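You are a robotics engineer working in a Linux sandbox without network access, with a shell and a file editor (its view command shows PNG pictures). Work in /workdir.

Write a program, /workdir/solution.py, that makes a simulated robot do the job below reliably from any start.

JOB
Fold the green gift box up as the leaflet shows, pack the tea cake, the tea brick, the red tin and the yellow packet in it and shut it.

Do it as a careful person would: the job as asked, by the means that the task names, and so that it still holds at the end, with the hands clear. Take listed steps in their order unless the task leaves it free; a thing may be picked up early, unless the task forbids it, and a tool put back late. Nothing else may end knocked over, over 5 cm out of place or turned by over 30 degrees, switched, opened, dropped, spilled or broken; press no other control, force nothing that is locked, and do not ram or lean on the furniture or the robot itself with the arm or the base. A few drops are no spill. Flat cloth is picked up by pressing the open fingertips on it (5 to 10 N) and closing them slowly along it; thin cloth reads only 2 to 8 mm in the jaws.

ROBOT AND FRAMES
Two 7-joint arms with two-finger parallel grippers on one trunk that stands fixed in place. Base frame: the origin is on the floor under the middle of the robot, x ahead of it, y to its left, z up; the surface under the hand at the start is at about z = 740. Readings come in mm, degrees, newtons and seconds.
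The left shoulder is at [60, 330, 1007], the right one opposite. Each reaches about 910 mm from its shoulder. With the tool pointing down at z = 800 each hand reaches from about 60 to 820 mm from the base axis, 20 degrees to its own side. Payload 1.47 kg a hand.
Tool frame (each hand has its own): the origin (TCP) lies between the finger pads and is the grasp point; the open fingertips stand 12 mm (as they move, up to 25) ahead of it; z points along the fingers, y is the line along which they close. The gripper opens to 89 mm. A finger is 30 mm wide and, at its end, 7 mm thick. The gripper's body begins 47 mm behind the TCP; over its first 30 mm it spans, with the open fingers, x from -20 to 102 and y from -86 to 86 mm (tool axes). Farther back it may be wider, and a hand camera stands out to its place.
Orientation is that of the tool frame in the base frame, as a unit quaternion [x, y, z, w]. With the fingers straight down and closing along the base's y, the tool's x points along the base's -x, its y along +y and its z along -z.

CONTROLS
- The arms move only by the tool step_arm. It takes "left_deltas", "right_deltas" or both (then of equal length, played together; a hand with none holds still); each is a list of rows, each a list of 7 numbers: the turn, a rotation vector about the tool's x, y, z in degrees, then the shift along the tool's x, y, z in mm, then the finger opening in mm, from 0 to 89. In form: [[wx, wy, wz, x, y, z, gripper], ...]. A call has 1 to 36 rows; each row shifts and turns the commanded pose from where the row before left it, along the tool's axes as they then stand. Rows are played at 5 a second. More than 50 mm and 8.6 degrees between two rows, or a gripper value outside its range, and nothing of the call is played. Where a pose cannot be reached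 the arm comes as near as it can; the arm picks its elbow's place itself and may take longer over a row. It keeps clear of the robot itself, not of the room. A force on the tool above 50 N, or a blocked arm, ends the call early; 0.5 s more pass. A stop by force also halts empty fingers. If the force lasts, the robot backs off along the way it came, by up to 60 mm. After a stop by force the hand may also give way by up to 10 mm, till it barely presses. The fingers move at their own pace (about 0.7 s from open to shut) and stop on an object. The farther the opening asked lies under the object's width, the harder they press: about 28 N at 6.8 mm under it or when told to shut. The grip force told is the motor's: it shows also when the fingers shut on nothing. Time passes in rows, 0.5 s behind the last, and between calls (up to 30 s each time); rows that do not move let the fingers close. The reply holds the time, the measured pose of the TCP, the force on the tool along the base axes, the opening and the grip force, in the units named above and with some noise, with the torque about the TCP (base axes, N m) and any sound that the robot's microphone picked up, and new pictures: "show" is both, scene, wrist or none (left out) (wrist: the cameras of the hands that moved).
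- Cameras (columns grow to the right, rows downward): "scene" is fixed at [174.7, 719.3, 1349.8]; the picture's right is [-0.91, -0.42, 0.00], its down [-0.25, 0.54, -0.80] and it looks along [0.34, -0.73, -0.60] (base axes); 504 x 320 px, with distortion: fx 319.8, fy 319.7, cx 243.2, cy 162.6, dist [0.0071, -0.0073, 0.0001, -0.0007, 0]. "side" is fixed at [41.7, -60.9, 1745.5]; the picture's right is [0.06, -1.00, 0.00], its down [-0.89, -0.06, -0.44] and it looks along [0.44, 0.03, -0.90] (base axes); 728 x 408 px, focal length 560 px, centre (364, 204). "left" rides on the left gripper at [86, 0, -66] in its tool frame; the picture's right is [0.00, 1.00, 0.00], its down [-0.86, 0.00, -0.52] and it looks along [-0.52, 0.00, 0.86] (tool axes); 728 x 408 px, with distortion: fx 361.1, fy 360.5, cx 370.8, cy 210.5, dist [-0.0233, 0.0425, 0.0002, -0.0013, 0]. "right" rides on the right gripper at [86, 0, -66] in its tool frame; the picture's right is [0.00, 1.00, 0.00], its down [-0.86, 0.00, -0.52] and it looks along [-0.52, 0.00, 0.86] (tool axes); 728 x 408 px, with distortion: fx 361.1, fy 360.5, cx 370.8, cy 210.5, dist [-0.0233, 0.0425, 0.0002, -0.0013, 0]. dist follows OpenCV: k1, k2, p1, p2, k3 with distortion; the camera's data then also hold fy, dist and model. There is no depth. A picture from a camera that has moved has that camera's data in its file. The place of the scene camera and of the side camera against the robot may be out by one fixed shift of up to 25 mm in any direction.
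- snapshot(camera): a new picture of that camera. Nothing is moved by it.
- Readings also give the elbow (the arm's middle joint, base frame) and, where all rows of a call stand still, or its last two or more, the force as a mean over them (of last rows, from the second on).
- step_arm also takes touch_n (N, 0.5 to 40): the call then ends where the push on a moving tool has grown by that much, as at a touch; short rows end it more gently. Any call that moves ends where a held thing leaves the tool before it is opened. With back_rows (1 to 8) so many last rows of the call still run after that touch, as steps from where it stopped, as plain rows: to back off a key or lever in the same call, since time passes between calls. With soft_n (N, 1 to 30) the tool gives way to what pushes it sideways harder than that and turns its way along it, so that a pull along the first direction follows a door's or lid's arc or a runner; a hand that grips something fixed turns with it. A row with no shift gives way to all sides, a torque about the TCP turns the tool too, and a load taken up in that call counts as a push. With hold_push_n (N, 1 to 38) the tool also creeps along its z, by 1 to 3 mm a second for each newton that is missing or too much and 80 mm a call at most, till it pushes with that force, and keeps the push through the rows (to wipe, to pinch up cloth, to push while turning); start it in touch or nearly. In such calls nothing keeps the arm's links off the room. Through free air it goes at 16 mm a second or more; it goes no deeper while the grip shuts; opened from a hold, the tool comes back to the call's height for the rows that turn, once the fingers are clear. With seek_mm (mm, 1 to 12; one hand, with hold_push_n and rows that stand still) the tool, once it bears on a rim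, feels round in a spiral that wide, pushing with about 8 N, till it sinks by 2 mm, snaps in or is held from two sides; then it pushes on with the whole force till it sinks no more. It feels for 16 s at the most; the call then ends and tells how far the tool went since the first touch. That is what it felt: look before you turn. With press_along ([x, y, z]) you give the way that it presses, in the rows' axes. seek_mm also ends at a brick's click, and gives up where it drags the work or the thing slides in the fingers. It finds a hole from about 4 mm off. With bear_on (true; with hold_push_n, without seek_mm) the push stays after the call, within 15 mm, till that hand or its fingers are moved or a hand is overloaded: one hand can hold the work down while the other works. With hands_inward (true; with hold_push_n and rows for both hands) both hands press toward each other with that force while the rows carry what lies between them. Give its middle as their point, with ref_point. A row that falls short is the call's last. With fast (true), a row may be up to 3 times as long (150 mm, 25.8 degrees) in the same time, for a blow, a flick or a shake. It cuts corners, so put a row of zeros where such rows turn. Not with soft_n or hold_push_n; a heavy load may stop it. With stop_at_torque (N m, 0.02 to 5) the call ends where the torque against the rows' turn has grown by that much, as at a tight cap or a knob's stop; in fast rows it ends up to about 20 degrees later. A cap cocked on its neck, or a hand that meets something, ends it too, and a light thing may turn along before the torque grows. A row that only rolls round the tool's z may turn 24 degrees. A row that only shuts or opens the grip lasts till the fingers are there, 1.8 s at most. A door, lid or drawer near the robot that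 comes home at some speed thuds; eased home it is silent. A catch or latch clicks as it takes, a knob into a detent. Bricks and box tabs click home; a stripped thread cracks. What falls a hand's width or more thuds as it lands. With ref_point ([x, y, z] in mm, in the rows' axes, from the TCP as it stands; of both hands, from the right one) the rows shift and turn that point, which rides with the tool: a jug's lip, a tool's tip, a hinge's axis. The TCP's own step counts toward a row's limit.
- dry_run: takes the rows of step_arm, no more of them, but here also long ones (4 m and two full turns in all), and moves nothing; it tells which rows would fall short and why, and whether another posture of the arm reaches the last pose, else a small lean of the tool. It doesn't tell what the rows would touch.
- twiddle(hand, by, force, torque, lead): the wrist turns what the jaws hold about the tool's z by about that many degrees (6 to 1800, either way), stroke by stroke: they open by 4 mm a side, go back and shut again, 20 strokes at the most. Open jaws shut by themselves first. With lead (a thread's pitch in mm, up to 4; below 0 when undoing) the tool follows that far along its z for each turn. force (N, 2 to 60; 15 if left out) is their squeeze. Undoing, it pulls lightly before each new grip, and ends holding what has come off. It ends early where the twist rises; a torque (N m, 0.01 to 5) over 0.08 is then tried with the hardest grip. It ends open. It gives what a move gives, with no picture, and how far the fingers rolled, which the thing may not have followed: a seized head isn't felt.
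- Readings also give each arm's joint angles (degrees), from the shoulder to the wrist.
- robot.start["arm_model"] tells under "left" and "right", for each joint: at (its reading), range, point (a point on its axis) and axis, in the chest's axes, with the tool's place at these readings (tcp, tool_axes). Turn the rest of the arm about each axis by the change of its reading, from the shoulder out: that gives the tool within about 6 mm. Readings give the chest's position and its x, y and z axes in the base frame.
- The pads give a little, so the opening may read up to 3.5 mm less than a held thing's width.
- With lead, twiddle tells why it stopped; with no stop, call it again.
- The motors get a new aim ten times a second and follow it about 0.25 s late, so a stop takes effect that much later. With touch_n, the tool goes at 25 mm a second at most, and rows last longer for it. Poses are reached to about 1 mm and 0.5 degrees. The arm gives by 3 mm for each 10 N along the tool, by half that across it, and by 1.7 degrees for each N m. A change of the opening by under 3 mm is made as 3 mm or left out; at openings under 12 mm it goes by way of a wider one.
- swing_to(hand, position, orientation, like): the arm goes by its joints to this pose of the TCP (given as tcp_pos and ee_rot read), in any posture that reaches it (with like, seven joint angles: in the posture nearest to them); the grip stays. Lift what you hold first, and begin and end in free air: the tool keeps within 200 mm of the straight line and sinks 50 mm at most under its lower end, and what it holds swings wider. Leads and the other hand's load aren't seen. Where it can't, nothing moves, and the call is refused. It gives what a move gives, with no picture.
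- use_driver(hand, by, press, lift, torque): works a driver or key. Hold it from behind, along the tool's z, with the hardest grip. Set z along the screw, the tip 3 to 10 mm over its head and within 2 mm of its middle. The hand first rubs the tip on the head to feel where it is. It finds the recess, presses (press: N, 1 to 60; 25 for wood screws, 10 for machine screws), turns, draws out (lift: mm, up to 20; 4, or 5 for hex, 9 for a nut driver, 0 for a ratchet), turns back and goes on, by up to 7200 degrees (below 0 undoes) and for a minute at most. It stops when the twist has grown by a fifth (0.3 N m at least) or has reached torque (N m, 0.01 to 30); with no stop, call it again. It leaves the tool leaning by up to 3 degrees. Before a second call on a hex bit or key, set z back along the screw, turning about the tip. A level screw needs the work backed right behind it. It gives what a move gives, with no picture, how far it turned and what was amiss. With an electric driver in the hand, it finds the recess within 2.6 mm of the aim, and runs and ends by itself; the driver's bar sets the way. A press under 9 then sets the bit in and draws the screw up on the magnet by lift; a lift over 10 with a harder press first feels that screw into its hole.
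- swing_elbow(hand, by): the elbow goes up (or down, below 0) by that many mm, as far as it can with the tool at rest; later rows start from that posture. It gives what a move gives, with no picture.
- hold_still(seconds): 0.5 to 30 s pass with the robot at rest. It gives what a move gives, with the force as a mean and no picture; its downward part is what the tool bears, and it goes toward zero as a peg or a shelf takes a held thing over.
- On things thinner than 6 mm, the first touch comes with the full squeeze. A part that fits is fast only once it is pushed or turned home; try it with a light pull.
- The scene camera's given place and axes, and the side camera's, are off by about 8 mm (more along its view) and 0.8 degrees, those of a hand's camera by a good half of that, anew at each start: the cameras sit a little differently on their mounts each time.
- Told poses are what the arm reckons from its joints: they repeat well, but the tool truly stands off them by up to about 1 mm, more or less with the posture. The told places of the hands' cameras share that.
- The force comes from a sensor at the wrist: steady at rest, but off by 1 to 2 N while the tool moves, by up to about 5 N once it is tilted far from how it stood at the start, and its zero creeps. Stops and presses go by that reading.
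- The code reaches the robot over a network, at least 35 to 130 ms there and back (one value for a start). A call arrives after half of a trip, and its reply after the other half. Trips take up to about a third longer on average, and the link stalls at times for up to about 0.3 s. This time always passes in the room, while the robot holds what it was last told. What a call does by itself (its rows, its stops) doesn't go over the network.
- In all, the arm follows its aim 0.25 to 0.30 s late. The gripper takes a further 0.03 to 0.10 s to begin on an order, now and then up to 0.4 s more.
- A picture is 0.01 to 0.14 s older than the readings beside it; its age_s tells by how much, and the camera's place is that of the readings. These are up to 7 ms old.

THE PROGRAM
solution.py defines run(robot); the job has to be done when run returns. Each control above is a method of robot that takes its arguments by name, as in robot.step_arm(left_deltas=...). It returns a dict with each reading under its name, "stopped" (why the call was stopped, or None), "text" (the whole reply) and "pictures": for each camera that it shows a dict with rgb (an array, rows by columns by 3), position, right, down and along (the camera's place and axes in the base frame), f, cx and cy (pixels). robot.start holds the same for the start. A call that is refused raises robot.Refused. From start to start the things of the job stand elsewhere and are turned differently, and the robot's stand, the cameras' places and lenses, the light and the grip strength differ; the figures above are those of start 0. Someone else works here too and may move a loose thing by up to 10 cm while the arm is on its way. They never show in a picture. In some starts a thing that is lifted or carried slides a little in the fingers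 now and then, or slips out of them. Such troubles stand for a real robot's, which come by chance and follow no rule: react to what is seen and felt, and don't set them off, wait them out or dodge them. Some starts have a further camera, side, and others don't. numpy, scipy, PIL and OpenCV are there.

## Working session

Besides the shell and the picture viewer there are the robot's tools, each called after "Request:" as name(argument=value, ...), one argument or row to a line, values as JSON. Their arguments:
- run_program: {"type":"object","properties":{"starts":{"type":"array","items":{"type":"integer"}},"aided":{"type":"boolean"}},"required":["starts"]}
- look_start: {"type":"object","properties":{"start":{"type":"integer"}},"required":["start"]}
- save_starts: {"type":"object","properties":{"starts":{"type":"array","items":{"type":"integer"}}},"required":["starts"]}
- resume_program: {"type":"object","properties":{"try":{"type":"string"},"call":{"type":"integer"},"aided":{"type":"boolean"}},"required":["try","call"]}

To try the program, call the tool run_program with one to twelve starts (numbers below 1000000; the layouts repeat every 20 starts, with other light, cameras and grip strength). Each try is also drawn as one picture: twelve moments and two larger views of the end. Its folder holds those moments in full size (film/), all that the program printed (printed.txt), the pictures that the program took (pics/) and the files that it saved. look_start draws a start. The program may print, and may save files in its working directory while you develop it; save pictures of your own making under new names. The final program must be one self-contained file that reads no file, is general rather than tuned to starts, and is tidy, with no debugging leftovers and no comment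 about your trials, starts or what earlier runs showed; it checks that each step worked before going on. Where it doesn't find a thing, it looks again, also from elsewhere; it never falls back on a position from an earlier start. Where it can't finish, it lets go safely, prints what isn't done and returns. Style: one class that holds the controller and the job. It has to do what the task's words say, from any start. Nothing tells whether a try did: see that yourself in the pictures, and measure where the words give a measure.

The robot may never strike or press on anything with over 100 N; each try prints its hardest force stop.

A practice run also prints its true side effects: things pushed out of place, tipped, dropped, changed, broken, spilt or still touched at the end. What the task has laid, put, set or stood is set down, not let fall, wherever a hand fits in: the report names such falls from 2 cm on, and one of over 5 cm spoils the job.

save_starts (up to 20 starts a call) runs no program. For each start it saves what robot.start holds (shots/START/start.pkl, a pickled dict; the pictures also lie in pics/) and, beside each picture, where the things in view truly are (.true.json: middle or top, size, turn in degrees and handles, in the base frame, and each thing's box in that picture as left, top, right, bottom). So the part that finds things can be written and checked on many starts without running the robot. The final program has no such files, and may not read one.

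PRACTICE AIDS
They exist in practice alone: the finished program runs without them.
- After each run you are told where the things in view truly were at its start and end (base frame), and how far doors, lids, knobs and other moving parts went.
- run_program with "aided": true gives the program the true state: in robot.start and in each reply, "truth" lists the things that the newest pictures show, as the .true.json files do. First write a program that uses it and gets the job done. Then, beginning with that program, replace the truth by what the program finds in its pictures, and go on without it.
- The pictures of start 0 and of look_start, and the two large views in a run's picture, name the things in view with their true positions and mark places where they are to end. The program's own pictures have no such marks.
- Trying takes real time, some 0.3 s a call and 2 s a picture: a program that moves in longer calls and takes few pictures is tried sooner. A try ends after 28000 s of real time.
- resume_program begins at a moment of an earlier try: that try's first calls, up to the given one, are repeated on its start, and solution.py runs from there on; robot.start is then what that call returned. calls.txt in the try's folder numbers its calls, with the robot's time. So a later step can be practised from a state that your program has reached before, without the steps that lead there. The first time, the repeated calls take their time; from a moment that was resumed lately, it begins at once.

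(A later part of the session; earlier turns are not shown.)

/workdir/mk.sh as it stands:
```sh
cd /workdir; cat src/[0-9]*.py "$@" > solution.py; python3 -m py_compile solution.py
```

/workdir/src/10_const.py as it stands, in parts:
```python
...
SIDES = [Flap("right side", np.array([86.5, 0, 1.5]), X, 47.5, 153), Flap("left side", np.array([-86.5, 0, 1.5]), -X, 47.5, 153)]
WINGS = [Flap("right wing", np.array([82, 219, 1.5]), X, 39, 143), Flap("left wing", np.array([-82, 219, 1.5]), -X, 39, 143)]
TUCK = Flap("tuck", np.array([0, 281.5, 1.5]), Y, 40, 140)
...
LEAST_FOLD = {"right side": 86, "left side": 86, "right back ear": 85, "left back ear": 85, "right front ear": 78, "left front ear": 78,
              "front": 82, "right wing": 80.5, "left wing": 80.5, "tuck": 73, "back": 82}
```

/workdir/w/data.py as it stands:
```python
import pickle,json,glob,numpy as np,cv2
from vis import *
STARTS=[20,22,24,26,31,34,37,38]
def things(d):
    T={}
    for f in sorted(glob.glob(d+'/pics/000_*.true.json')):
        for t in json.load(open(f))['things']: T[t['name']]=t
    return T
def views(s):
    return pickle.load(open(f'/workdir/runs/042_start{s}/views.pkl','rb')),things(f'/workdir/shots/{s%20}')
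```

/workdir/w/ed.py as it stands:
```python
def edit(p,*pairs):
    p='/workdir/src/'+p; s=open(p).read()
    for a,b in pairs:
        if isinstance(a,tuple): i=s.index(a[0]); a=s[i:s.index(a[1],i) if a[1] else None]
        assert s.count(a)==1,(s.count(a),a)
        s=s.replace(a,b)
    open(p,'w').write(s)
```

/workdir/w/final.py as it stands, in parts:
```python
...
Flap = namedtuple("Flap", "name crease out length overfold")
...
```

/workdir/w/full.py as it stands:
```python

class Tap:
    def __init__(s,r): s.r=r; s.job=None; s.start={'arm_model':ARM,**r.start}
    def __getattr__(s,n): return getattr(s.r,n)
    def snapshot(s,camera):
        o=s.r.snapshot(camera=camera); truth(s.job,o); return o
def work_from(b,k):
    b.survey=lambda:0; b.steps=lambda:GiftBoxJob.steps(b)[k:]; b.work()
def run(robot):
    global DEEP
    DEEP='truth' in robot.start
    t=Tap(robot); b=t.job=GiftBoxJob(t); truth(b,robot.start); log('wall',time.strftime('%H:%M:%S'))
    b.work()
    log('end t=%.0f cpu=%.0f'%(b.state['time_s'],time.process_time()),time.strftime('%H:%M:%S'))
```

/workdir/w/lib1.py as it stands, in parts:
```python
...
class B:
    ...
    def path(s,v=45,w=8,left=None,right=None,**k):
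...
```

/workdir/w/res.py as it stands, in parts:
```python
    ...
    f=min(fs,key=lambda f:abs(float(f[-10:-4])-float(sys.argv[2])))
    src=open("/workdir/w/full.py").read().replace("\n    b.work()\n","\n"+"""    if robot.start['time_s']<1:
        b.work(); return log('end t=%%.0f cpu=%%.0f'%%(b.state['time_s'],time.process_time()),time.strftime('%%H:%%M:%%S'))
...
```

Request:
resume_program(
  try="079_start157",
  call=433,
  aided=true,
)

```text
start 157: the program ran to its end; ended at 1353 s after 153 calls; force stops 0; side effects: none; picture: runs/081_start157/film.png
truly, at the start (base frame, mm): green gift box middle [442.0, 172.0, 741.0], turned 167.0 degrees; tea cake middle [468.0, 459.0, 750.0], turned 158.0 degrees; green gift box inside top [442.0, 171.0, 743.0], turned 167.0 degrees; tea brick middle [418.0, -205.0, 749.0], turned 11.0 degrees; red tin middle [286.0, 424.0, 750.0], turned -150.0 degrees; yellow packet middle [266.0, -248.0, 750.0], turned 90.0 degrees; green gift box left lid wing middle [492.0, -53.0, 741.0], turned to 0.0 degrees (shut 90.0, open 0.0); green gift box left back ear middle [525.0, 45.0, 741.0], turned to 0.0 degrees (shut 90.0, open 0.0); green gift box lid middle [395.0, -27.0, 741.0], turned to 0.0 degrees (shut 90.0, open 0.0); green gift box lid flap middle [373.0, -120.0, 741.0], turned to 0.0 degrees (shut 90.0, open 0.0); green gift box back wall middle [418.0, 70.0, 741.0], turned to -0.0 degrees (shut 90.0, open 0.0); green gift box inner wall middle [479.0, 327.0, 741.0], turned to 0.0 degrees (shut 90.0, open 0.0); green gift box wall top middle [473.0, 301.0, 741.0], turned to -0.0 degrees (shut 90.0, open 0.0); green gift box right front ear middle [360.0, 302.0, 741.0], turned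 to -0.0 degrees (shut 90.0, open 0.0); green gift box front wall middle [467.0, 275.0, 741.0], turned to -0.0 degrees (shut 90.0, open 0.0); green gift box left side middle [550.0, 147.0, 741.0], turned to 0.0 degrees (shut 90.0, open 0.0)
truly, at the end (base frame, mm): green gift box middle [483.0, 169.0, 741.0], turned 171.0 degrees; tea cake middle [525.0, 195.0, 753.0], turned -166.0 degrees; green gift box inside top [483.0, 167.0, 743.0], turned 171.0 degrees; tea brick middle [452.0, 206.0, 752.0], turned 81.0 degrees; red tin middle [515.0, 126.0, 753.0], turned -113.0 degrees; yellow packet middle [444.0, 138.0, 753.0], turned -9.0 degrees; green gift box right front ear middle [438.0, 255.0, 765.0], turned to 89.6 degrees (shut 90.0, open 0.0); green gift box wall top middle [495.0, 246.0, 789.0], turned to 89.9 degrees (shut 90.0, open 0.0); green gift box right lid wing middle [402.0, 177.0, 773.0], turned to 92.7 degrees (shut 90.0, open 0.0); green gift box right side middle [397.0, 182.0, 765.0], turned to 89.6 degrees (shut 90.0, open 0.0); green gift box back wall middle [471.0, 87.0, 765.0], turned to 87.2 degrees (shut 90.0, open 0.0); green gift box lid middle [482.0, 162.0, 791.0], turned to 91.1 degrees (shut 90.0, open 0.0); green gift box lid flap middle [493.0, 238.0, 774.0], turned to 88.1 degrees (shut 90.0, open 0.0); green gift box right back ear middle [412.0, 100.0, 765.0], turned to 89.4 degrees (shut 90.0, open 0.0); green gift box left back ear middle [531.0, 82.0, 765.0], turned to 89.4 degrees (shut 90.0, open 0.0); green gift box front wall middle [495.0, 250.0, 765.0], turned to 89.4 degrees (shut 90.0, open 0.0)
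truly, parts that move: green gift box left lid wing turns from 90 (shut) to 0 (open) degrees: 0 at the start, 0 to 157.5 on the way, 88.9 at the end; green gift box left back ear turns from 90 (shut) to 0 (open) degrees: 0 at the start, 0 to 89.4 on the way, 89.4 at the end; green gift box lid turns from 90 (shut) to 0 (open) degrees: 0 at the start, -1.3 to 92 on the way, 91.1 at the end; green gift box lid flap turns from 90 (shut) to 0 (open) degrees: 0 at the start, 0 to 106.9 on the way, 88.1 at the end; green gift box back wall turns from 90 (shut) to 0 (open) degrees: -0 at the start, -0.1 to 90.6 on the way, 87.2 at the end; green gift box inner wall turns from 90 (shut) to 0 (open) degrees: 0 at the start, 0 to 89.6 on the way, 89.3 at the end; green gift box wall top turns from 90 (shut) to 0 (open) degrees: -0 at the start, -0 to 89.9 on the way, 89.9 at the end; green gift box right front ear turns from 90 (shut) to 0 (open) degrees: -0 at the start, -0 to 90 on the way, 89.6 at the end
 0.1 front=90/89 top=87/90 inner=93/90 tuck=79/84 rs=90/91 ls=90/89 rfe=90/90 lfe=90/90 rbe=94/93 lbe=86/87 rw=89/93 lw=97/94
pair 22 ('left', 22, 18, 73, 0, 0, 1)
  hover mis 0.002 vs truth 0.8 0.3 -0.5 vs last -2.3 -1.2 -0.6
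  press l [  2.3 -83.   46.8] F[ 1.2 -2.  20.5] g36.7 box 477 174 741 168 0
  hover mis 0.008 vs truth 0.9 1.3 0.1 vs last -2.2 -0.2 -0.0
  pinch r [-81.6 212.3  19.9] F[ 1.6 -1.8  0.7] g2.9 l [  2.1 -82.5  46.6] F[ 0.9 -1.3 20.1] g36.7 back=0 lid=-0 tuck=84 box 478 174 741 168 0
  lift r [-84.4 134.4 124.3] F[ 0.7  4.1 -2.3] g3.2 l [  1.3 -83.6  46.4] F[-0.1 -2.5 19.3] g36.7 back=55 lid=4 tuck=84 box 479 173 743 169 1
  look mis 0.004 vs truth 3.0 0.6 -0.1 vs last 1.9 -2.8 0.8 front=90/89 top=87/90 inner=93/90 back=18/55 lid=1/-1 tuck=81/84 rs=90/91 ls=90/89 rfe=90/90 lfe=90/90 rbe=94/93 lbe=86/87 rw=90/93 lw=90/89
pair 28 ('left', 22, 24, 62, 0, 0, 0)
  hover mis 0.002 vs truth 0.4 -0.1 -0.6 vs last -2.7 -0.7 -0.5
  press l [  1.9 -81.9  47.8] F[ 0.6 -1.6 20.1] g36.7 box 479 172 741 169 0
  hover mis 0.008 vs truth 1.3 0.4 -0.1 vs last -1.8 -0.3 0.0
  spread r [-59.2  35.3  37. ] F[-0.  -0.5  0.2] g0.0 rs=89 ls=89 box 483 169 741 171 0
  look mis 0.005 vs truth 2.5 0.6 0.4 vs last 3.5 -3.0 2.5 front=90/89 top=87/90 inner=93/90 back=16/20 lid=3/-1 tuck=81/84 rs=90/89 ls=90/89 rfe=90/90 lfe=90/90 rbe=93/93 lbe=86/87 rw=92/93 lw=88/89
pair 28 ('left', 22, 22, 67, 0, 0, 0)
  hover mis 0.004 vs truth 0.1 0.1 -0.0 vs last -2.4 -0.5 -0.4
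  press l [  1.3 -81.6  47.8] F[ 0.7 -2.8 18.8] g37.3 box 483 169 741 171 0
  hover mis 0.025 vs truth -4.8 8.1 1.5 vs last -7.3 7.5 1.1
  shift 6.7
  push r [-0.5 -9.8 96. ] F[ 0.  -0.1  1.6] g36.0 back=90 lid=64 tuck=84 box 483 169 741 171 0
  tuck r [ -1.2 -18.7  74.1] F[0.7 3.3 5.1] g36.0 l [  1.  -81.8  48.2] F[ 1.5 -4.3 18.6] g37.6 back=90 lid=79 tuck=107 box 483 169 741 171 0
  press r [ -1.  -21.7  53.4] F[0.7 0.6 4.2] g36.0 back=90 lid=92 tuck=88 box 483 169 741 171 0
  free r [ -0.8 -22.3  91.3] F[ 0.2 -0.1  0.2] g36.0 back=87 lid=91 tuck=88 rw=93 lw=89 rs=90 ls=89 box 483 169 741 171 0
  look mis 0.004 vs truth 2.3 -1.0 0.2 vs last -0.2 -1.6 -0.3 front=90/89 top=87/90 inner=93/89 back=88/87 lid=90/91 tuck=88/88 rs=90/90 ls=90/89 rfe=90/90 lfe=90/90 rbe=93/89 lbe=88/89 rw=83/93 lw=88/89
SEE end back=87.2 box=(483.0, 169.0, 741.0, 171.0, 0) front=89.4 left back ear=89.4 lid=91.1 right back ear=89.4 right front ear=89.6 right side=89.6 right wing=92.7 top=89.9 tuck=88.1
end t=1315 cpu=45 19:15:37
```

```bash
cd /workdir; python3 - <<'E'
import sys; sys.path.insert(0,'/workdir/w')
from ed import edit
edit('10_const.py',("X, 39, 143), Flap(\"left wing\", np.array([-82, 219, 1.5]), -X, 39, 143)","X, 39, 144), Flap(\"left wing\", np.array([-82, 219, 1.5]), -X, 39, 144)"),
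 ('"right wing": 80.5, "left wing": 80.5','"right wing": 82, "left wing": 82'))
E
grep -n "CUT" -B22 -A14 runs/079_start141/printed.txt | sed -E 's/  +/ /g' | cut -c1-230; grep -n "in the way" -B8 -A6 runs/079_start154/printed.txt | sed -E 's/  +/ /g' | cut -c1-200
```

```text
7- red tin 0.77 [500. 520.] 
8- yellow packet 0.56 [ 650. -282.] -2
9-survey 740.0003295970337 346 Match(score=0.8716650009155273, spot=array([822, 100]), heading=-8.0) {'left': array([ 0.6, 2.9, -4.8, -0.1, 0.6, 0.1]), 'right': array([-2.4, 2.7, 1.3, 0. , -0.1, -0.1])}
10- look mis 0.001 vs truth 0.8 -0.5 -0.2 vs last 0.8 -0.5 -0.2
11-== raise the right side t=92 cpu=38
12-== make room t=92 cpu=39
13-slide (-30, 0, 0)
14-pair 31 ('left', 25, 25, 213, 0, 0, 0)
15- hover mis 0.005 vs truth 0.3 0.3 0.2 vs last 0.3 0.3 0.2
16- press l [ 24.1 -98.4 3.1] F[ 1. -0.7 10.7] g60.9
17- hover mis 0.004 vs truth -1.2 1.5 0.2 vs last -1.2 1.5 0.2
18- press r [ 24.9 262. 2.9] F[0.4 1.9 9.7] g60.9
19- slid l [ 52.3 -90.5 3.1] F[-4.3 -1.6 10.4] g61.2 r [ 53.7 269.4 2.7] F[-4. -0.9 10.4] g60.9
20- look mis 0.001 vs truth 4.3 0.6 0.4 vs last 4.3 0.6 0.4
21-pair 17 ('right', 22, 24, 27, 2, 1, 0)
22- hover mis 0.002 vs truth -0.4 1.2 -0.3 vs last -0.4 1.2 -0.3
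23- press r [-16.4 14.1 7.2] F[-3.6 3.8 35.8] g66.5
24- hover mis 0.001 vs truth 1.5 0.9 -0.3 vs last 1.5 0.9 -0.3
25- edge l [104.5 -13. 3.3] F[ 5.1 -0.2 5.6] g57.1
26- preload l [103.6 -12.7 2.8] F[12.3 1. 1.6] g58.5
27- preload l [103.2 -12.8 2.6] F[14.4 1.5 2.6] g58.8
28- preload l [103.4 -12.7 2.4] F[16.6 0.2 4.7] g58.5
29:CUT [] stopped in row 9 (right hand): the force on the tool passed its limit at 50 N (the readings are from after the stop); the commanded pose is now the measured one
30-Trouble while trying to raise the right side: a hand met too much resistance.
31- look mis 0.001 vs truth 4.8 0.5 -0.7 vs last 4.8 0.5 -0.7 rs=3
32-== raise the right side t=187 cpu=63
33-pair 13 ('left', 14, 23, 27, 1, 1, 0)
34- hover mis 0.003 vs truth 1.1 -3.5 0.0 vs last 1.1 -3.5 0.0
35- press l [-18.2 -12.6 8.7] F[-2.5 -2. 37.8] g64.8
36- hover mis 0.001 vs truth 0.0 -3.7 0.6 vs last 0.0 -3.7 0.6
37- shift 5.0
38- edge r [104.8 11.8 2.5] F[3.9 0.4 4.7] g56.4
39- edge r [104.3 11.7 2.3] F[8.5 1.2 5.7] g57.1
40- preload r [103.6 11.9 2.3] F[14.2 -2.9 2.5] g58.0
41- preload r [103.5 12. 2.3] F[14. -3. 2.6] g58.0
42- preload r [103.1 12. 2.3] F[15.9 -1.3 3.9] g58.8
43- first r [82.5 13.7 37.6] F[ 8.3 -0.9 3.7] g60.9
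138-== pack the tea brick t=897 cpu=150
139- grip r [-131.2 380.2 2.8] F[ 0.1 -0.1 0. ] g42.1
140- down r [ 38.5 -30.6 5.2] F[0.1 0.2 2.7] g42.1
141- look mis 0.003 vs truth -0.2 0.2 0.1 vs last -0.2 0.2 0.1 front=90 top=87 inner=93 tuck=82 rs=90 ls=90 rfe=90 lfe=90 rbe=92 lbe=91 rw=82 lw=86
142-== pack the red tin t=945 cpu=160
143- grip l [ 25.6 -287.4 3. ] F[ 0.2 -0.2 -0.1] g51.8
144- down l [-37.3 36.7 35.6] F[ 0.1 0. -0.5] g51.8
145- down l [ 26.8 -288.3 14.3] F[-0.1 -0.4 0.4] g51.5
146:Trouble while trying to pack the red tin: something is in the way of the red tin.
147- look mis 0.003 vs truth -6.4 -23.7 -0.7 vs last -6.4 -23.7 -0.7 front=90 top=87 inner=93 tuck=82 rs=90 ls=90 rfe=90 lfe=90 rbe=92 lbe=91 rw=82 lw=86
148-== pack the red tin t=980 cpu=165
149- grip l [ 33.1 -314.5 3.4] F[ 0. -0.1 -0.1] g51.5
150- down l [-35.4 36.8 4.4] F[-0.3 -0.1 -0.4] g51.5
151- look mis 0.003 vs truth -0.0 0.1 -0.0 vs last -0.0 0.1 -0.0 front=90 top=87 inner=93 tuck=82 rs=90 ls=90 rfe=90 lfe=90 rbe=91 lbe=92 rw=83 lw=85
152-== pack the yellow packet t=1017 cpu=171
```

```bash
cd /workdir; cat src/40_pack.py
```

```text
    # ---- packing

    def grasps(self, tea):
        """Upright hand poses at a tea's foot that leave the fingers room; they take it by its width if they can."""
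        seen = self.teas[tea.name]
        others = self.to_box(np.reshape([[*other.spot, 0] for name, other in self.teas.items() if name != tea.name], (-1, 3)))
        raised = self.corners[self.corners[:, 2] > 2 * CARD]
        foot = self.to_box([*seen.spot, self.table])
        foot[2] = CARD * self.on_card(seen.spot)
        found = []
        for roll in range(0, 180, 90 if tea.symmetry else 45):
            pose = Pose(foot, aim(-Z, turn(Z, seen.heading + roll - self.yaw) @ X), (tea.length if roll else tea.width) + SPARE_GAP)
            fingers = [(foot + pose.axes @ [x, side * (pose.gap / 2 + 4), 0])[:2] for side in (1, -1) for x in (-12, 0, 12)]
            room = min(cdist(fingers, others[:, :2]).min(initial=99) - 28, cdist(fingers, raised[:, :2]).min(initial=99), 18)
            found.append((room - pose.gap / 4, pose))
        most = max(merit for merit, _ in found)
        return [pose for merit, pose in found if merit == most]

    def carrying_way(self, grasp, spot, height, facing, lean):
        """Way points over a tea, down at it, up with it, over a spot and down there; the hand may lean toward the robot."""
        tilt = turn(Y, lean * np.sign((turn(Z, self.yaw) @ grasp.axes)[0, 0]))
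        taken, put = grasp.axes @ tilt, (grasp.axes if facing is None else aim(-Z, facing)) @ tilt
        grip = grasp.gap - SPARE_GAP - SQUEEZE
        here, there = (foot + (3.5 + 15 * sind(lean)) * Z for foot in (grasp.tip, spot))
        return [Pose(here + 75 * Z, taken, grasp.gap), Pose(here, taken, grasp.gap), Pose(here + (height - grasp.tip[2]) * Z, taken, grip),
                Pose(there + (height - spot[2]) * Z, put, grip), Pose(there, put, grip)]

    def holds(self, hand):
        return abs(self.width(hand) - self.gap[hand] - SQUEEZE + 1) < 3.2

    def hover_over(self, tea, spot, height, facings):
        """Brings a hand over a tea and takes a closer look; gives the hand and the way points to carry the tea by."""
        for _ in range(4):
            before = self.teas[tea.name] = self.teas.get(tea.name) or self.find_tea(tea)
            plan, (_, down, up, over, placed) = self.best_plan([(lean / 2, self.carrying_way(grasp, spot, height, facing, lean))
                                                                for lean, grasp, facing in product((0, 20), self.grasps(tea), facings)])
            hand = self.travel(plan)
            seen = self.spotted(tea, [self.sight(hand)], before.spot, (90, 90), 1)
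            if not seen:
                del self.teas[tea.name]
                self.failed.append(plan)
                continue
            self.teas[tea.name] = seen
            shift = turn(Z, -self.yaw) @ [*(seen.spot - before.spot), 0]
            spin = wrap(seen.heading - before.heading, tea.symmetry) if tea.symmetry else 0
            if np.linalg.norm(shift) < 15 and abs(spin) < 15:
                return hand, [Pose(pose.tip + shift, turn(Z, spin) @ pose.axes, pose.gap) for pose in (down, up)] + [over, placed]
        raise Failure(f"the {tea.name} is never where it was seen")

    def pick_up(self, hand, tea, down, grip):
        self.move(hand, [down._replace(tip=down.tip + 28 * Z)] * 2)
        if not self.move(hand, [down], step=5, touch_n=6):
            raise Failure(f"the fingers met something at the {tea.name}")
        self.move(hand, [down._replace(gap=gap) for gap in [grip + SQUEEZE + 8] * 3 + [grip] * 3])
        self.rep('grip', [hand], []) #D
        if not self.holds(hand):
            self.shift(hand, 0, gap=down.gap)
            raise Failure(f"the {tea.name} is not between the fingers")

    def bring(self, hand, tea, way, **options):
        """Moves a held tea; tells whether it got to the end of the way."""
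        arrived = self.move(hand, way, carrying=True, **options)
        if not self.holds(hand):
            raise Failure(f"the {tea.name} slipped out")
        return arrived

    def lower(self, hand, tea, placed):
        """Lowers a held tea till it stands; tells whether that is about as low as it should be."""
        if self.bring(hand, tea, [placed._replace(tip=placed.tip + 8 * Z)], step=5, touch_n=6):
            self.bring(hand, tea, [placed._replace(tip=placed.tip - 4 * Z)], step=1.5, touch_n=4)
        self.rep('down', [hand], []) #D
        return self.pose(hand, aimed=False).tip[2] < placed.tip[2] + 14

    def carry(self, tea, spot, height, facings):
        """Takes a tea at a height to a spot (box frame) and sets it down, facing one of some ways or (None) as it was.

        If something is in its way, the tea goes back to where it came from.
        """
        hand, (down, up, over, placed) = self.hover_over(tea, spot, height, facings)
        self.pick_up(hand, tea, down, up.gap)
        seen = self.teas.pop(tea.name)
        delivered = self.bring(hand, tea, [up, over, over], step=28) and self.lower(hand, tea, placed)
        if not delivered:
            self.bring(hand, tea, [self.pose(hand)._replace(tip=np.array([*self.pose(hand).tip[:2], over.tip[2]])), up], step=28)
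            placed = down._replace(gap=up.gap)
            self.lower(hand, tea, placed)
        self.shift(hand, 0, gap=up.gap + SQUEEZE + 8)
        self.shift(hand, 70 * Z, step=25)
        spin = Rotation.from_matrix(placed.axes @ down.axes.T).as_rotvec(degrees=True)[2]
        self.teas[tea.name] = Match(seen.score, self.to_base(placed.tip)[:2], seen.heading + spin)
        if not delivered:
            raise Failure(f"something is in the way of the {tea.name}")

    def pack(self, tea):
        self.set_down[tea.name] = False
        self.carry(tea, np.array([*tea.place, CARD]), WALL + 12, (Y, -Y))
        self.set_down[tea.name] = True

    def packed(self, tea):
        """Whether a tea was set down in the box and shows at its place there."""
        seen = self.set_down.get(tea.name) and self.spotted(tea, self.sights, self.origin, (85, 85), 1.5)
        if seen:
            self.teas[tea.name] = seen
        return bool(seen) and np.linalg.norm(self.to_box([*seen.spot, 0])[:2] - tea.place) < 14
```

```bash
cd /workdir; sh mk.sh w/full.py; cp -r src bak/src_082; cd w; timeout 500 python3 r1.py 7 17 2>&1 | cut -c1-400
```

```text
7 room (0,0,0) | sides 13(22,24,27;210) 38s/734
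17 room (30,0,0) rick>45 | pack p11 p2 41s/775
```

Request:
run_program(
  starts=[162,163,165,166,167,169,170,172,177,179,187,197],
  aided=false,
)

```text
start 162: the program ran to its end; ended at 1150 s after 476 calls; force stops 0; side effects: none; picture: runs/082_start162/film.png
truly, at the start (base frame, mm): green gift box middle [430.0, -12.0, 741.0], turned -21.0 degrees; tea cake middle [576.0, 400.0, 750.0], turned 164.0 degrees; green gift box inside top [430.0, -10.0, 743.0], turned -21.0 degrees; tea brick middle [398.0, -318.0, 749.0], turned 10.0 degrees; red tin middle [366.0, 346.0, 750.0], turned -71.0 degrees; yellow packet middle [565.0, -194.0, 750.0], turned 84.0 degrees; green gift box lid flap middle [535.0, 269.0, 741.0], turned to 0.0 degrees (shut 90.0, open 0.0); green gift box lid middle [502.0, 180.0, 741.0], turned to 0.0 degrees (shut 90.0, open 0.0); green gift box right lid wing middle [597.0, 148.0, 741.0], turned to 0.0 degrees (shut 90.0, open 0.0); green gift box left lid wing middle [409.0, 218.0, 741.0], turned to 0.0 degrees (shut 90.0, open 0.0); green gift box back wall middle [467.0, 87.0, 741.0], turned to -0.0 degrees (shut 90.0, open 0.0); green gift box right back ear middle [569.0, 47.0, 741.0], turned to 0.0 degrees (shut 90.0, open 0.0); green gift box wall top middle [383.0, -136.0, 741.0], turned to -0.0 degrees (shut 90.0, open 0.0); green gift box front wall middle [393.0, -111.0, 741.0], turned to -0.0 degrees (shut 90.0, open 0.0); green gift box inner wall middle [374.0, -160.0, 741.0], turned to 0.0 degrees (shut 90.0, open 0.0); green gift box left front ear middle [289.0, -74.0, 741.0], turned to -0.0 degrees (shut 90.0, open 0.0)
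truly, at the end (base frame, mm): green gift box middle [441.0, -9.0, 741.0], turned -19.0 degrees; tea cake middle [397.0, -26.0, 753.0], turned 144.0 degrees; green gift box inside top [442.0, -7.0, 743.0], turned -19.0 degrees; tea brick middle [467.0, -50.0, 752.0], turned 71.0 degrees; red tin middle [421.0, 37.0, 753.0], turned 89.0 degrees; yellow packet middle [490.0, 13.0, 753.0], turned 70.0 degrees; green gift box wall top middle [415.0, -83.0, 789.0], turned to 89.0 degrees (shut 90.0, open 0.0); green gift box right front ear middle [469.0, -102.0, 765.0], turned to 89.6 degrees (shut 90.0, open 0.0); green gift box front wall middle [414.0, -86.0, 765.0], turned to 89.4 degrees (shut 90.0, open 0.0); green gift box left back ear middle [410.0, 85.0, 765.0], turned to 91.6 degrees (shut 90.0, open 0.0); green gift box inner wall middle [416.0, -79.0, 765.0], turned to 90.1 degrees (shut 90.0, open 0.0); green gift box lid flap middle [417.0, -76.0, 763.0], turned to 88.4 degrees (shut 90.0, open 0.0); green gift box back wall middle [468.0, 68.0, 765.0], turned to 90.5 degrees (shut 90.0, open 0.0); green gift box left front ear middle [361.0, -63.0, 765.0], turned to 89.6 degrees (shut 90.0, open 0.0); green gift box right back ear middle [524.0, 45.0, 765.0], turned to 91.1 degrees (shut 90.0, open 0.0); green gift box right side middle [523.0, -37.0, 765.0], turned to 89.5 degrees (shut 90.0, open 0.0)
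truly, parts that move: green gift box lid flap turns from 90 (shut) to 0 (open) degrees: 0 at the start, 0 to 145.8 on the way, 88.4 at the end; green gift box lid turns from 90 (shut) to 0 (open) degrees: 0 at the start, -1 to 91.9 on the way, 91.9 at the end; green gift box right lid wing turns from 90 (shut) to 0 (open) degrees: 0 at the start, 0 to 143.8 on the way, 87.7 at the end; green gift box left lid wing turns from 90 (shut) to 0 (open) degrees: 0 at the start, 0 to 145.1 on the way, 87.7 at the end; green gift box back wall turns from 90 (shut) to 0 (open) degrees: -0 at the start, -0.8 to 90.6 on the way, 90.5 at the end; green gift box right back ear turns from 90 (shut) to 0 (open) degrees: 0 at the start, -49 to 155.6 on the way, 91.1 at the end; green gift box wall top turns from 90 (shut) to 0 (open) degrees: -0 at the start, -0 to 97.5 on the way, 89 at the end; green gift box front wall turns from 90 (shut) to 0 (open) degrees: -0 at the start, -0.2 to 90.6 on the way, 89.4 at the end
  4.9] F[ 0.4 -0.4  0.4] g42.0
  look mis 0.003 vs truth 0.3 -0.3 0.0 vs last 0.3 -0.3 0.0 front=90 top=87 inner=93 tuck=85 rs=90 ls=90 rfe=90 lfe=90 rbe=92 lbe=94 rw=87 lw=84
== pack the red tin t=897 cpu=150
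  grip l [-189.8  317.5    3.7] F[-0.2 -0.2 -0.5] g52.4
  down l [-35.7  36.1   5. ] F[-0.1  0.1 -0.3] g52.4
  look mis 0.003 vs truth -0.2 0.2 0.0 vs last -0.2 0.2 0.0 front=90 top=87 inner=93 tuck=86 rs=90 ls=90 rfe=90 lfe=90 rbe=92 lbe=94 rw=87 lw=84
== pack the yellow packet t=942 cpu=155
  grip r [ 180.7 -123.8    3.3] F[ 0.1  0.1 -0.2] g49.6
  down r [37.9 38.8  6. ] F[-0.1  0.2  0.7] g49.6
  look mis 0.003 vs truth -0.0 -0.0 0.0 vs last -0.0 -0.0 0.0 front=90 top=87 inner=93 tuck=85 rs=90 ls=90 rfe=90 lfe=90 rbe=93 lbe=94 rw=87 lw=84
== lift the lid t=973 cpu=160
pair 28 ('right', 24, 24, 38, 0, 0, 0)
  hover mis 0.003 vs truth -0.5 0.3 0.2 vs last -0.5 0.3 0.2
  press r [ -2.  -83.3  46.7] F[-1.9 -4.  18.6] g37.5
  hover mis 0.003 vs truth -0.5 2.1 -0.0 vs last -0.5 2.1 -0.0
  pinch l [ 82.8 213.9  19.4] F[-1.7 -1.1  0.2] g2.8 r [ -1.7 -82.8  46.6] F[-1.  -1.7 17.3] g37.5
  lift l [ 82.8 135.7 124. ] F[-2.1  3.3 -1. ] g2.8 r [ -1.2 -83.   46.4] F[ 0.4 -1.4 16.5] g37.5
  look mis 0.003 vs truth 2.8 1.3 -0.5 vs last 2.8 1.3 -0.5 front=90 top=87 inner=93 back=20 tuck=85 rs=90 ls=90 rfe=90 lfe=90 rbe=92 lbe=94 rw=86 lw=84
== shut the lid t=1016 cpu=168
pair 27 ('right', 22, 23, 62, 0, 0, 0)
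  hover mis 0.001 vs truth -0.7 1.3 0.0 vs last -0.7 1.3 0.0
  press r [ -1.7 -83.6  47.6] F[-0.9 -3.  18.5] g37.2
  hover mis 0.008 vs truth -2.0 1.1 -0.4 vs last -2.0 1.1 -0.4
  spread l [-57.9  35.   35.5] F[0.4 0.5 0. ] g0.0
  look mis 0.003 vs truth -0.3 5.5 0.7 vs last -0.3 5.5 0.7 front=90 top=87 inner=93 back=20 tuck=84 rs=90 ls=90 rfe=90 lfe=90 rbe=92 lbe=93 rw=86 lw=84
pair 28 ('right', 22, 23, 67, 0, 0, 0)
  hover mis 0.003 vs truth -0.3 1.4 0.2 vs last -0.3 1.4 0.2
  press r [ -1.7 -84.5  47.6] F[-0.6 -2.  18.3] g36.4
  hover mis 0.016 vs truth -7.5 1.0 -1.6 vs last -7.5 1.0 -1.6
  push l [-0.5 -9.6 93.3] F[0.3 1.4 1.1] g36.1
  tuck l [ -0.5 -19.1  70.4] F[-0.1  1.5  1.4] g35.6 r [ -1.5 -84.4  48.8] F[-0.7 -4.2 19.8] g36.7
  press l [ -0.1 -21.2  53.3] F[-1.5  1.9  8.2] g36.1
  free l [ -0.4 -21.7  88.9] F[-0.2  0.2 -0.3] g35.6
  look mis 0.009 vs truth 0.6 0.9 -0.1 vs last 0.6 0.9 -0.1 front=90 top=87 inner=93 back=91 lid=88 tuck=88 rs=90 ls=90 rfe=90 lfe=90 rbe=93 lbe=94 rw=88 lw=95
The box is folded, packed and shut.
end t=1150 cpu=185 19:49:24

start 163: the program ran to its end; ended at 1237 s after 506 calls; force stops 1, the hardest at 50 N; side effects: none; picture: runs/082_start163/film.png
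truly, at the start (base frame, mm): green gift box middle [448.0, 26.0, 741.0], turned 178.0 degrees; tea cake middle [452.0, 403.0, 750.0], turned -1.0 degrees; green gift box inside top [448.0, 24.0, 743.0], turned 178.0 degrees; tea brick middle [576.0, -296.0, 749.0], turned -21.0 degrees; red tin middle [374.0, 318.0, 750.0], turned 95.0 degrees; yellow packet middle [369.0, -419.0, 750.0], turned -163.0 degrees; green gift box lid middle [439.0, -179.0, 741.0], turned to 0.0 degrees (shut 90.0, open 0.0); green gift box inner wall middle [455.0, 184.0, 741.0], turned to 0.0 degrees (shut 90.0, open 0.0); green gift box wall top middle [454.0, 158.0, 741.0], turned to -0.0 degrees (shut 90.0, open 0.0); green gift box front wall middle [452.0, 131.0, 741.0], turned to -0.0 degrees (shut 90.0, open 0.0); green gift box right lid wing middle [339.0, -178.0, 741.0], turned to 0.0 degrees (shut 90.0, open 0.0); green gift box right front ear middle [343.0, 138.0, 741.0], turned to -0.0 degrees (shut 90.0, open 0.0); green gift box back wall middle [443.0, -79.0, 741.0], turned to -0.0 degrees (shut 90.0, open 0.0); green gift box lid flap middle [435.0, -275.0, 741.0], turned to 0.0 degrees (shut 90.0, open 0.0); green gift box left lid wing middle [539.0, -187.0, 741.0], turned to 0.0 degrees (shut 90.0, open 0.0); green gift box right back ear middle [334.0, -74.0, 741.0], turned to 0.0 degrees (shut 90.0, open 0.0)
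truly, at the end (base frame, mm): green gift box middle [460.0, 25.0, 741.0], turned -178.0 degrees; green gift box inside top [460.0, 23.0, 743.0], turned -178.0 degrees; tea brick middle [420.0, 59.0, 752.0], turned 91.0 degrees; yellow packet middle [427.0, -14.0, 753.0], turned 93.0 degrees; green gift box wall top middle [457.0, 104.0, 789.0], turned to 88.4 degrees (shut 90.0, open 0.0); green gift box front wall middle [457.0, 107.0, 765.0], turned to 89.4 degrees (shut 90.0, open 0.0); green gift box right front ear middle [400.0, 102.0, 765.0], turned to 89.6 degrees (shut 90.0, open 0.0); green gift box inner wall middle [457.0, 100.0, 766.0], turned to 90.7 degrees (shut 90.0, open 0.0); green gift box lid flap middle [457.0, 97.0, 763.0], turned to 88.7 degrees (shut 90.0, open 0.0); green gift box left front ear middle [514.0, 105.0, 765.0], turned to 89.6 degrees (shut 90.0, open 0.0); green gift box back wall middle [462.0, -56.0, 765.0], turned to 90.8 degrees (shut 90.0, open 0.0); green gift box right back ear middle [402.0, -51.0, 765.0], turned to 98.1 degrees (shut 90.0, open 0.0); green gift box left back ear middle [522.0, -46.0, 765.0], turned to 102.1 degrees (shut 90.0, open 0.0); green gift box lid middle [460.0, 21.0, 785.0], turned to 91.7 degrees (shut 90.0, open 0.0); green gift box right side middle [373.0, 23.0, 765.0], turned to 89.8 degrees (shut 90.0, open 0.0); green gift box right lid wing middle [377.0, 21.0, 767.0], turned to 87.8 degrees (shut 90.0, open 0.0)
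truly, parts that move: green gift box lid turns from 90 (shut) to 0 (open) degrees: 0 at the start, -1.1 to 91.7 on the way, 91.7 at the end; green gift box inner wall turns from 90 (shut) to 0 (open) degrees: 0 at the start, 0 to 107.3 on the way, 90.7 at the end; green gift box wall top turns from 90 (shut) to 0 (open) degrees: -0 at the start, -0 to 97.6 on the way, 88.4 at the end; green gift box front wall turns from 90 (shut) to 0 (open) degrees: -0 at the start, -0.2 to 90.6 on the way, 89.4 at the end; green gift box right lid wing turns from 90 (shut) to 0 (open) degrees: 0 at the start, 0 to 144.8 on the way, 87.8 at the end; green gift box right front ear turns from 90 (shut) to 0 (open) degrees: -0 at the start, -48.9 to 149.9 on the way, 89.6 at the end; green gift box back wall turns from 90 (shut) to 0 (open) degrees: -0 at the start, -0.5 to 90.8 on the way, 90.8 at the end; green gift box lid flap turns from 90 (shut) to 0 (open) degrees: 0 at the start, 0 to 142.4 on the way, 88.7 at the end
s 0.003 vs truth 0.1 -0.2 -0.0 vs last 0.1 -0.2 -0.0 front=90 top=87 inner=93 tuck=81 rs=90 ls=90 rfe=90 lfe=90 rbe=96 lbe=101 rw=86 lw=87
== pack the red tin t=981 cpu=170
  grip l [  84.5 -284.6    3.3] F[-0.1 -0.   0. ] g52.5
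  down l [-35.8  37.6   4.7] F[ 0.1 -0.1  0.3] g52.5
  look mis 0.003 vs truth 0.2 -0.1 0.0 vs last 0.2 -0.1 0.0 front=90 top=87 inner=93 tuck=81 rs=90 ls=90 rfe=90 lfe=90 rbe=96 lbe=102 rw=86 lw=87
== pack the yellow packet t=1013 cpu=176
  grip r [ 84.1 453.1   3.1] F[-0.1 -0.1  0. ] g49.9
  down r [35.  38.5  6.2] F[ 0.  -0.2  0.2] g49.9
  look mis 0.003 vs truth 0.2 0.5 -0.1 vs last 0.2 0.5 -0.1 front=90 top=87 inner=93 tuck=81 rs=90 ls=90 rfe=90 lfe=90 rbe=96 lbe=101 rw=85 lw=87
== lift the lid t=1059 cpu=182
pair 28 ('left', 22, 22, 73, 0, 0, 0)
  hover mis 0.002 vs truth -1.0 -2.7 0.1 vs last -1.0 -2.7 0.1
  press l [  2.5 -83.4  46.7] F[ 1.6 -2.9 19.3] g37.1
  hover mis 0.001 vs truth -0.1 -1.6 0.0 vs last -0.1 -1.6 0.0
  pinch r [ 83.  213.6  20.3] F[-0.3 -0.3  0. ] g3.2 l [  2.4 -83.3  46.6] F[ 1.3 -2.4 19.4] g36.8
  lift r [ 83.6 135.  125.3] F[2.  3.2 0.5] g2.9 l [  2.2 -83.2  46.4] F[ 0.3 -1.3 18.1] g37.1
  look mis 0.003 vs truth 0.5 -2.8 -0.1 vs last 0.5 -2.8 -0.1 front=90 top=87 inner=93 back=17 lid=4 tuck=82 rs=90 ls=90 rfe=90 lfe=90 rbe=99 lbe=103 rw=85 lw=85
== shut the lid t=1105 cpu=190
pair 28 ('left', 22, 24, 62, 0, 0, 0)
  hover mis 0.002 vs truth -0.9 -1.2 -0.1 vs last -0.9 -1.2 -0.1
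  press l [  2.  -82.5  47.5] F[ 0.6 -2.5 18.9] g36.8
  hover mis 0.009 vs truth -0.5 0.3 0.0 vs last -0.5 0.3 0.0
  spread r [-58.1  35.7  35.8] F[ 0.1  0.4 -0.2] g0.0
  look mis 0.005 vs truth 3.9 -3.2 2.5 vs last 3.9 -3.2 2.5 front=90 top=87 inner=93 back=19 lid=1 tuck=82 rs=90 ls=90 rfe=90 lfe=90 rbe=98 lbe=103 rw=84 lw=86
pair 28 ('left', 22, 22, 67, 0, 0, 0)
  hover mis 0.002 vs truth -0.7 -1.5 -0.0 vs last -0.7 -1.5 -0.0
  press l [  2.2 -82.7  47.4] F[ 1.9 -3.  19.2] g37.8
  hover mis 0.013 vs truth -3.0 3.6 -0.1 vs last -3.0 3.6 -0.1
  shift 5.2
  push r [  0.4 -10.   94.9] F[-0.5 -0.1  1.6] g36.5
  tuck r [  0.3 -19.2  72. ] F[0.8 2.5 2.8] g36.5 l [  1.9 -83.1  48.3] F[ 1.4 -4.1 20.2] g38.1
  press r [  0.1 -21.5  53.2] F[1.7 1.7 7. ] g36.5
  free r [ -0.2 -21.4  89.8] F[ 0.1  0.2 -0.1] g35.8
  look mis 0.006 vs truth -0.8 -0.6 -0.4 vs last -0.8 -0.6 -0.4 front=90 top=87 inner=93 back=90 lid=99 tuck=88 rs=90 ls=90 rfe=90 lfe=90 rbe=97 lbe=103 rw=89 lw=88
The box is folded, packed and shut.
end t=1237 cpu=204 19:50:53

start 165: the program ran to its end; ended at 1232 s after 500 calls; force stops 0; side effects: none; picture: runs/082_start165/film.png
truly, at the start (base frame, mm): green gift box middle [578.0, 104.0, 741.0], turned 174.0 degrees; tea cake middle [712.0, 323.0, 750.0], turned 124.0 degrees; green gift box inside top [578.0, 103.0, 743.0], turned 174.0 degrees; tea brick middle [567.0, -281.0, 749.0], turned -18.0 degrees; red tin middle [539.0, 417.0, 750.0], turned 171.0 degrees; yellow packet middle [513.0, -400.0, 750.0], turned -26.0 degrees; green gift box right lid wing middle [456.0, -92.0, 741.0], turned to 0.0 degrees (shut 90.0, open 0.0); green gift box right front ear middle [480.0, 223.0, 741.0], turned to -0.0 degrees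 (shut 90.0, open 0.0); green gift box lid middle [555.0, -100.0, 741.0], turned to 0.0 degrees (shut 90.0, open 0.0); green gift box right back ear middle [457.0, 12.0, 741.0], turned to 0.0 degrees (shut 90.0, open 0.0); green gift box lid flap middle [545.0, -195.0, 741.0], turned to 0.0 degrees (shut 90.0, open 0.0); green gift box wall top middle [592.0, 236.0, 741.0], turned to -0.0 degrees (shut 90.0, open 0.0); green gift box inner wall middle [595.0, 262.0, 741.0], turned to 0.0 degrees (shut 90.0, open 0.0); green gift box front wall middle [589.0, 209.0, 741.0], turned to -0.0 degrees (shut 90.0, open 0.0); green gift box right side middle [468.0, 116.0, 741.0], turned to 0.0 degrees (shut 90.0, open 0.0); green gift box back wall middle [566.0, 0.0, 741.0], turned to -0.0 degrees (shut 90.0, open 0.0)
truly, at the end (base frame, mm): green gift box middle [548.0, 101.0, 741.0], turned 176.0 degrees; tea cake middle [589.0, 133.0, 753.0], turned 121.0 degrees; green gift box inside top [548.0, 99.0, 743.0], turned 176.0 degrees; tea brick middle [515.0, 136.0, 752.0], turned 86.0 degrees; red tin middle [584.0, 63.0, 753.0], turned 167.0 degrees; yellow packet middle [508.0, 67.0, 753.0], turned -4.0 degrees; green gift box right front ear middle [495.0, 182.0, 765.0], turned to 89.6 degrees (shut 90.0, open 0.0); green gift box wall top middle [553.0, 179.0, 789.0], turned to 88.8 degrees (shut 90.0, open 0.0); green gift box front wall middle [553.0, 182.0, 765.0], turned to 89.4 degrees (shut 90.0, open 0.0); green gift box inner wall middle [553.0, 175.0, 765.0], turned to 90.3 degrees (shut 90.0, open 0.0); green gift box lid flap middle [552.0, 172.0, 763.0], turned to 88.4 degrees (shut 90.0, open 0.0); green gift box left front ear middle [610.0, 175.0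, 765.0], turned to 89.6 degrees (shut 90.0, open 0.0); green gift box right side middle [461.0, 106.0, 765.0], turned to 89.5 degrees (shut 90.0, open 0.0); green gift box right lid wing middle [465.0, 103.0, 767.0], turned to 87.7 degrees (shut 90.0, open 0.0); green gift box lid middle [548.0, 96.0, 785.0], turned to 91.9 degrees (shut 90.0, open 0.0); green gift box left lid wing middle [630.0, 93.0, 767.0], turned to 87.7 degrees (shut 90.0, open 0.0)
truly, parts that move: green gift box right lid wing turns from 90 (shut) to 0 (open) degrees: 0 at the start, 0 to 144.4 on the way, 87.7 at the end; green gift box right front ear turns from 90 (shut) to 0 (open) degrees: -0 at the start, -50.9 to 149.6 on the way, 89.6 at the end; green gift box lid turns from 90 (shut) to 0 (open) degrees: 0 at the start, -0.8 to 91.9 on the way, 91.9 at the end; green gift box right back ear turns from 90 (shut) to 0 (open) degrees: 0 at the start, -50.8 to 158.4 on the way, 92.2 at the end; green gift box lid flap turns from 90 (shut) to 0 (open) degrees: 0 at the start, 0 to 141.6 on the way, 88.4 at the end; green gift box wall top turns from 90 (shut) to 0 (open) degrees: -0 at the start, -0 to 97.6 on the way, 88.8 at the end; green gift box inner wall turns from 90 (shut) to 0 (open) degrees: 0 at the start, 0 to 109.1 on the way, 90.3 at the end; green gift box front wall turns from 90 (shut) to 0 (open) degrees: -0 at the start, -0.2 to 90.6 on the way, 89.4 at the end
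. ] g42.0
  look mis 0.006 vs truth 0.4 0.1 -0.1 vs last 0.4 0.1 -0.1 front=90 top=87 inner=93 tuck=81 rs=90 ls=90 rfe=90 lfe=90 rbe=91 lbe=89 rw=85 lw=88
== pack the red tin t=974 cpu=158
  grip l [  34.7 -307.3    3.3] F[ 0.1 -0.5 -0.6] g51.9
  down l [-36.6  37.    4.5] F[-0.3 -0.2  0.1] g51.9
  look mis 0.005 vs truth -0.0 0.1 0.0 vs last -0.0 0.1 0.0 front=90 top=87 inner=93 tuck=81 rs=90 ls=90 rfe=90 lfe=90 rbe=91 lbe=90 rw=86 lw=87
== pack the yellow packet t=1008 cpu=163
  grip r [-17.8 508.    3.5] F[ 0.2  0.4 -0.4] g49.6
  down r [38.3 37.7  5.6] F[-0.2  0.3 -0.3] g49.6
  look mis 0.005 vs truth -0.6 -0.2 0.2 vs last -0.6 -0.2 0.2 front=90 top=87 inner=93 tuck=81 rs=90 ls=90 rfe=90 lfe=90 rbe=92 lbe=90 rw=85 lw=88
== lift the lid t=1051 cpu=169
pair 28 ('left', 24, 24, 38, 0, 0, 0)
  hover mis 0.007 vs truth -1.1 -1.6 -0.7 vs last -1.1 -1.6 -0.7
  press l [  2.5 -82.6  47.5] F[ 0.1 -2.5 18.5] g36.8
  hover mis 0.001 vs truth 1.7 -1.8 -0.1 vs last 1.7 -1.8 -0.1
  pinch r [ 83.2 213.2  19.8] F[ 0.3 -0.2 -0.1] g2.9 l [  2.5 -82.3  47.4] F[ 0.4 -2.6 18.7] g36.8
  lift r [ 82.8 134.6 125. ] F[ 1.   4.  -1.1] g2.9 l [  2.5 -81.5  47.3] F[ 0.1 -1.4 18.1] g36.8
  look mis 0.005 vs truth 0.6 -2.3 0.1 vs last 0.6 -2.3 0.1 front=90 top=87 inner=93 back=18 lid=4 tuck=81 rs=90 ls=90 rfe=90 lfe=90 rbe=93 lbe=91 rw=85 lw=87
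== shut the lid t=1093 cpu=177
pair 28 ('left', 22, 24, 62, 0, 0, 0)
  hover mis 0.003 vs truth -2.6 -1.2 -0.5 vs last -2.6 -1.2 -0.5
  press l [  1.7 -82.9  47.5] F[ 1.7 -2.  17.7] g36.8
  hover mis 0.010 vs truth 1.5 1.6 -0.2 vs last 1.5 1.6 -0.2
  spread r [-58.4  35.6  36.1] F[-0.2 -0.1  0.1] g0.0
  look mis 0.006 vs truth 4.4 -2.1 1.4 vs last 4.4 -2.1 1.4 front=90 top=87 inner=93 back=17 lid=5 tuck=81 rs=90 ls=90 rfe=90 lfe=90 rbe=93 lbe=91 rw=84 lw=87
pair 28 ('left', 22, 22, 67, 0, 0, 0)
  hover mis 0.003 vs truth -3.4 -1.0 -0.4 vs last -3.4 -1.0 -0.4
  press l [  2.  -82.4  47.6] F[ 2.  -2.8 20.8] g37.1
  hover mis 0.017 vs truth -2.3 2.6 0.1 vs last -2.3 2.6 0.1
  push r [-1.9 -9.9 96.3] F[-0.1  0.7  1.4] g36.5
  tuck r [ -1.2 -19.5  72.7] F[0.4 2.1 3. ] g36.5 l [  2.  -82.4  47.9] F[ 2.5 -5.  20.2] g37.1
  press r [ -1.9 -22.2  53.2] F[0.7 0.6 4. ] g36.5
  free r [ -0.8 -22.3  90.8] F[ 0.3 -0.3  0.1] g36.5
  look mis 0.009 vs truth -0.9 -0.7 -0.5 vs last -0.9 -0.7 -0.5 front=90 top=87 inner=93 back=90 lid=103 tuck=88 rs=90 ls=90 rfe=90 lfe=90 rbe=91 lbe=92 rw=89 lw=88
The box is folded, packed and shut.
end t=1232 cpu=194 19:50:59

start 166: the program ran to its end; ended at 1222 s after 519 calls; force stops 0; side effects: none; picture: runs/082_start166/film.png
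truly, at the start (base frame, mm): green gift box middle [349.0, 91.0, 741.0], turned -165.0 degrees; tea cake middle [471.0, 429.0, 750.0], turned -97.0 degrees; green gift box inside top [349.0, 89.0, 743.0], turned -165.0 degrees; tea brick middle [277.0, -245.0, 749.0], turned 121.0 degrees; red tin middle [351.0, 355.0, 750.0], turned -97.0 degrees; yellow packet middle [303.0, -339.0, 750.0], turned -128.0 degrees; green gift box lid middle [403.0, -107.0, 741.0], turned to 0.0 degrees (shut 90.0, open 0.0); green gift box left front ear middle [427.0, 223.0, 741.0], turned to -0.0 degrees (shut 90.0, open 0.0); green gift box back wall middle [376.0, -11.0, 741.0], turned to -0.0 degrees (shut 90.0, open 0.0); green gift box right lid wing middle [307.0, -136.0, 741.0], turned to 0.0 degrees (shut 90.0, open 0.0); green gift box wall top middle [315.0, 219.0, 741.0], turned to -0.0 degrees (shut 90.0, open 0.0); green gift box front wall middle [322.0, 193.0, 741.0], turned to -0.0 degrees (shut 90.0, open 0.0); green gift box inner wall middle [308.0, 244.0, 741.0], turned to 0.0 degrees (shut 90.0, open 0.0); green gift box lid flap middle [427.0, -199.0, 741.0], turned to 0.0 degrees (shut 90.0, open 0.0); green gift box left lid wing middle [500.0, -84.0, 741.0], turned to 0.0 degrees (shut 90.0, open 0.0); green gift box right back ear middle [270.0, -39.0, 741.0], turned to 0.0 degrees (shut 90.0, open 0.0)
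truly, at the end (base frame, mm): green gift box middle [425.0, 34.0, 741.0], turned -160.0 degrees; tea cake middle [450.0, 74.0, 753.0], turned 58.0 degrees; green gift box inside top [426.0, 33.0, 743.0], turned -160.0 degrees; tea brick middle [378.0, 51.0, 752.0], turned -70.0 degrees; red tin middle [471.0, 12.0, 753.0], turned 13.0 degrees; yellow packet middle [403.0, -12.0, 753.0], turned -160.0 degrees; green gift box left front ear middle [453.0, 128.0, 765.0], turned to 89.6 degrees (shut 90.0, open 0.0); green gift box wall top middle [398.0, 108.0, 789.0], turned to 88.7 degrees (shut 90.0, open 0.0); green gift box front wall middle [397.0, 111.0, 765.0], turned to 89.4 degrees (shut 90.0, open 0.0); green gift box inner wall middle [400.0, 105.0, 766.0], turned to 90.4 degrees (shut 90.0, open 0.0); green gift box lid flap middle [401.0, 102.0, 763.0], turned to 88.3 degrees (shut 90.0, open 0.0); green gift box right front ear middle [344.0, 89.0, 765.0], turned to 89.6 degrees (shut 90.0, open 0.0); green gift box right back ear middle [394.0, -58.0, 765.0], turned to 93.0 degrees (shut 90.0, open 0.0); green gift box left side middle [507.0, 64.0, 765.0], turned to 89.4 degrees (shut 90.0, open 0.0); green gift box left lid wing middle [504.0, 60.0, 767.0], turned to 87.7 degrees (shut 90.0, open 0.0); green gift box lid middle [427.0, 30.0, 785.0], turned to 92.0 degrees (shut 90.0, open 0.0)
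truly, parts that move: green gift box lid turns from 90 (shut) to 0 (open) degrees: 0 at the start, -0.8 to 92 on the way, 92 at the end; green gift box left front ear turns from 90 (shut) to 0 (open) degrees: -0 at the start, -34.5 to 151.6 on the way, 89.6 at the end; green gift box back wall turns from 90 (shut) to 0 (open) degrees: -0 at the start, -0.6 to 90.6 on the way, 90.5 at the end; green gift box right lid wing turns from 90 (shut) to 0 (open) degrees: 0 at the start, 0 to 144.7 on the way, 87.7 at the end; green gift box wall top turns from 90 (shut) to 0 (open) degrees: -0 at the start, -0.1 to 96.9 on the way, 88.7 at the end; green gift box front wall turns from 90 (shut) to 0 (open) degrees: -0 at the start, -0.2 to 90.6 on the way, 89.4 at the end; green gift box inner wall turns from 90 (shut) to 0 (open) degrees: 0 at the start, 0 to 104.2 on the way, 90.4 at the end; green gift box lid flap turns from 90 (shut) to 0 (open) degrees: 0 at the start, 0 to 144.1 on the way, 88.3 at the end
 tin t=966 cpu=157
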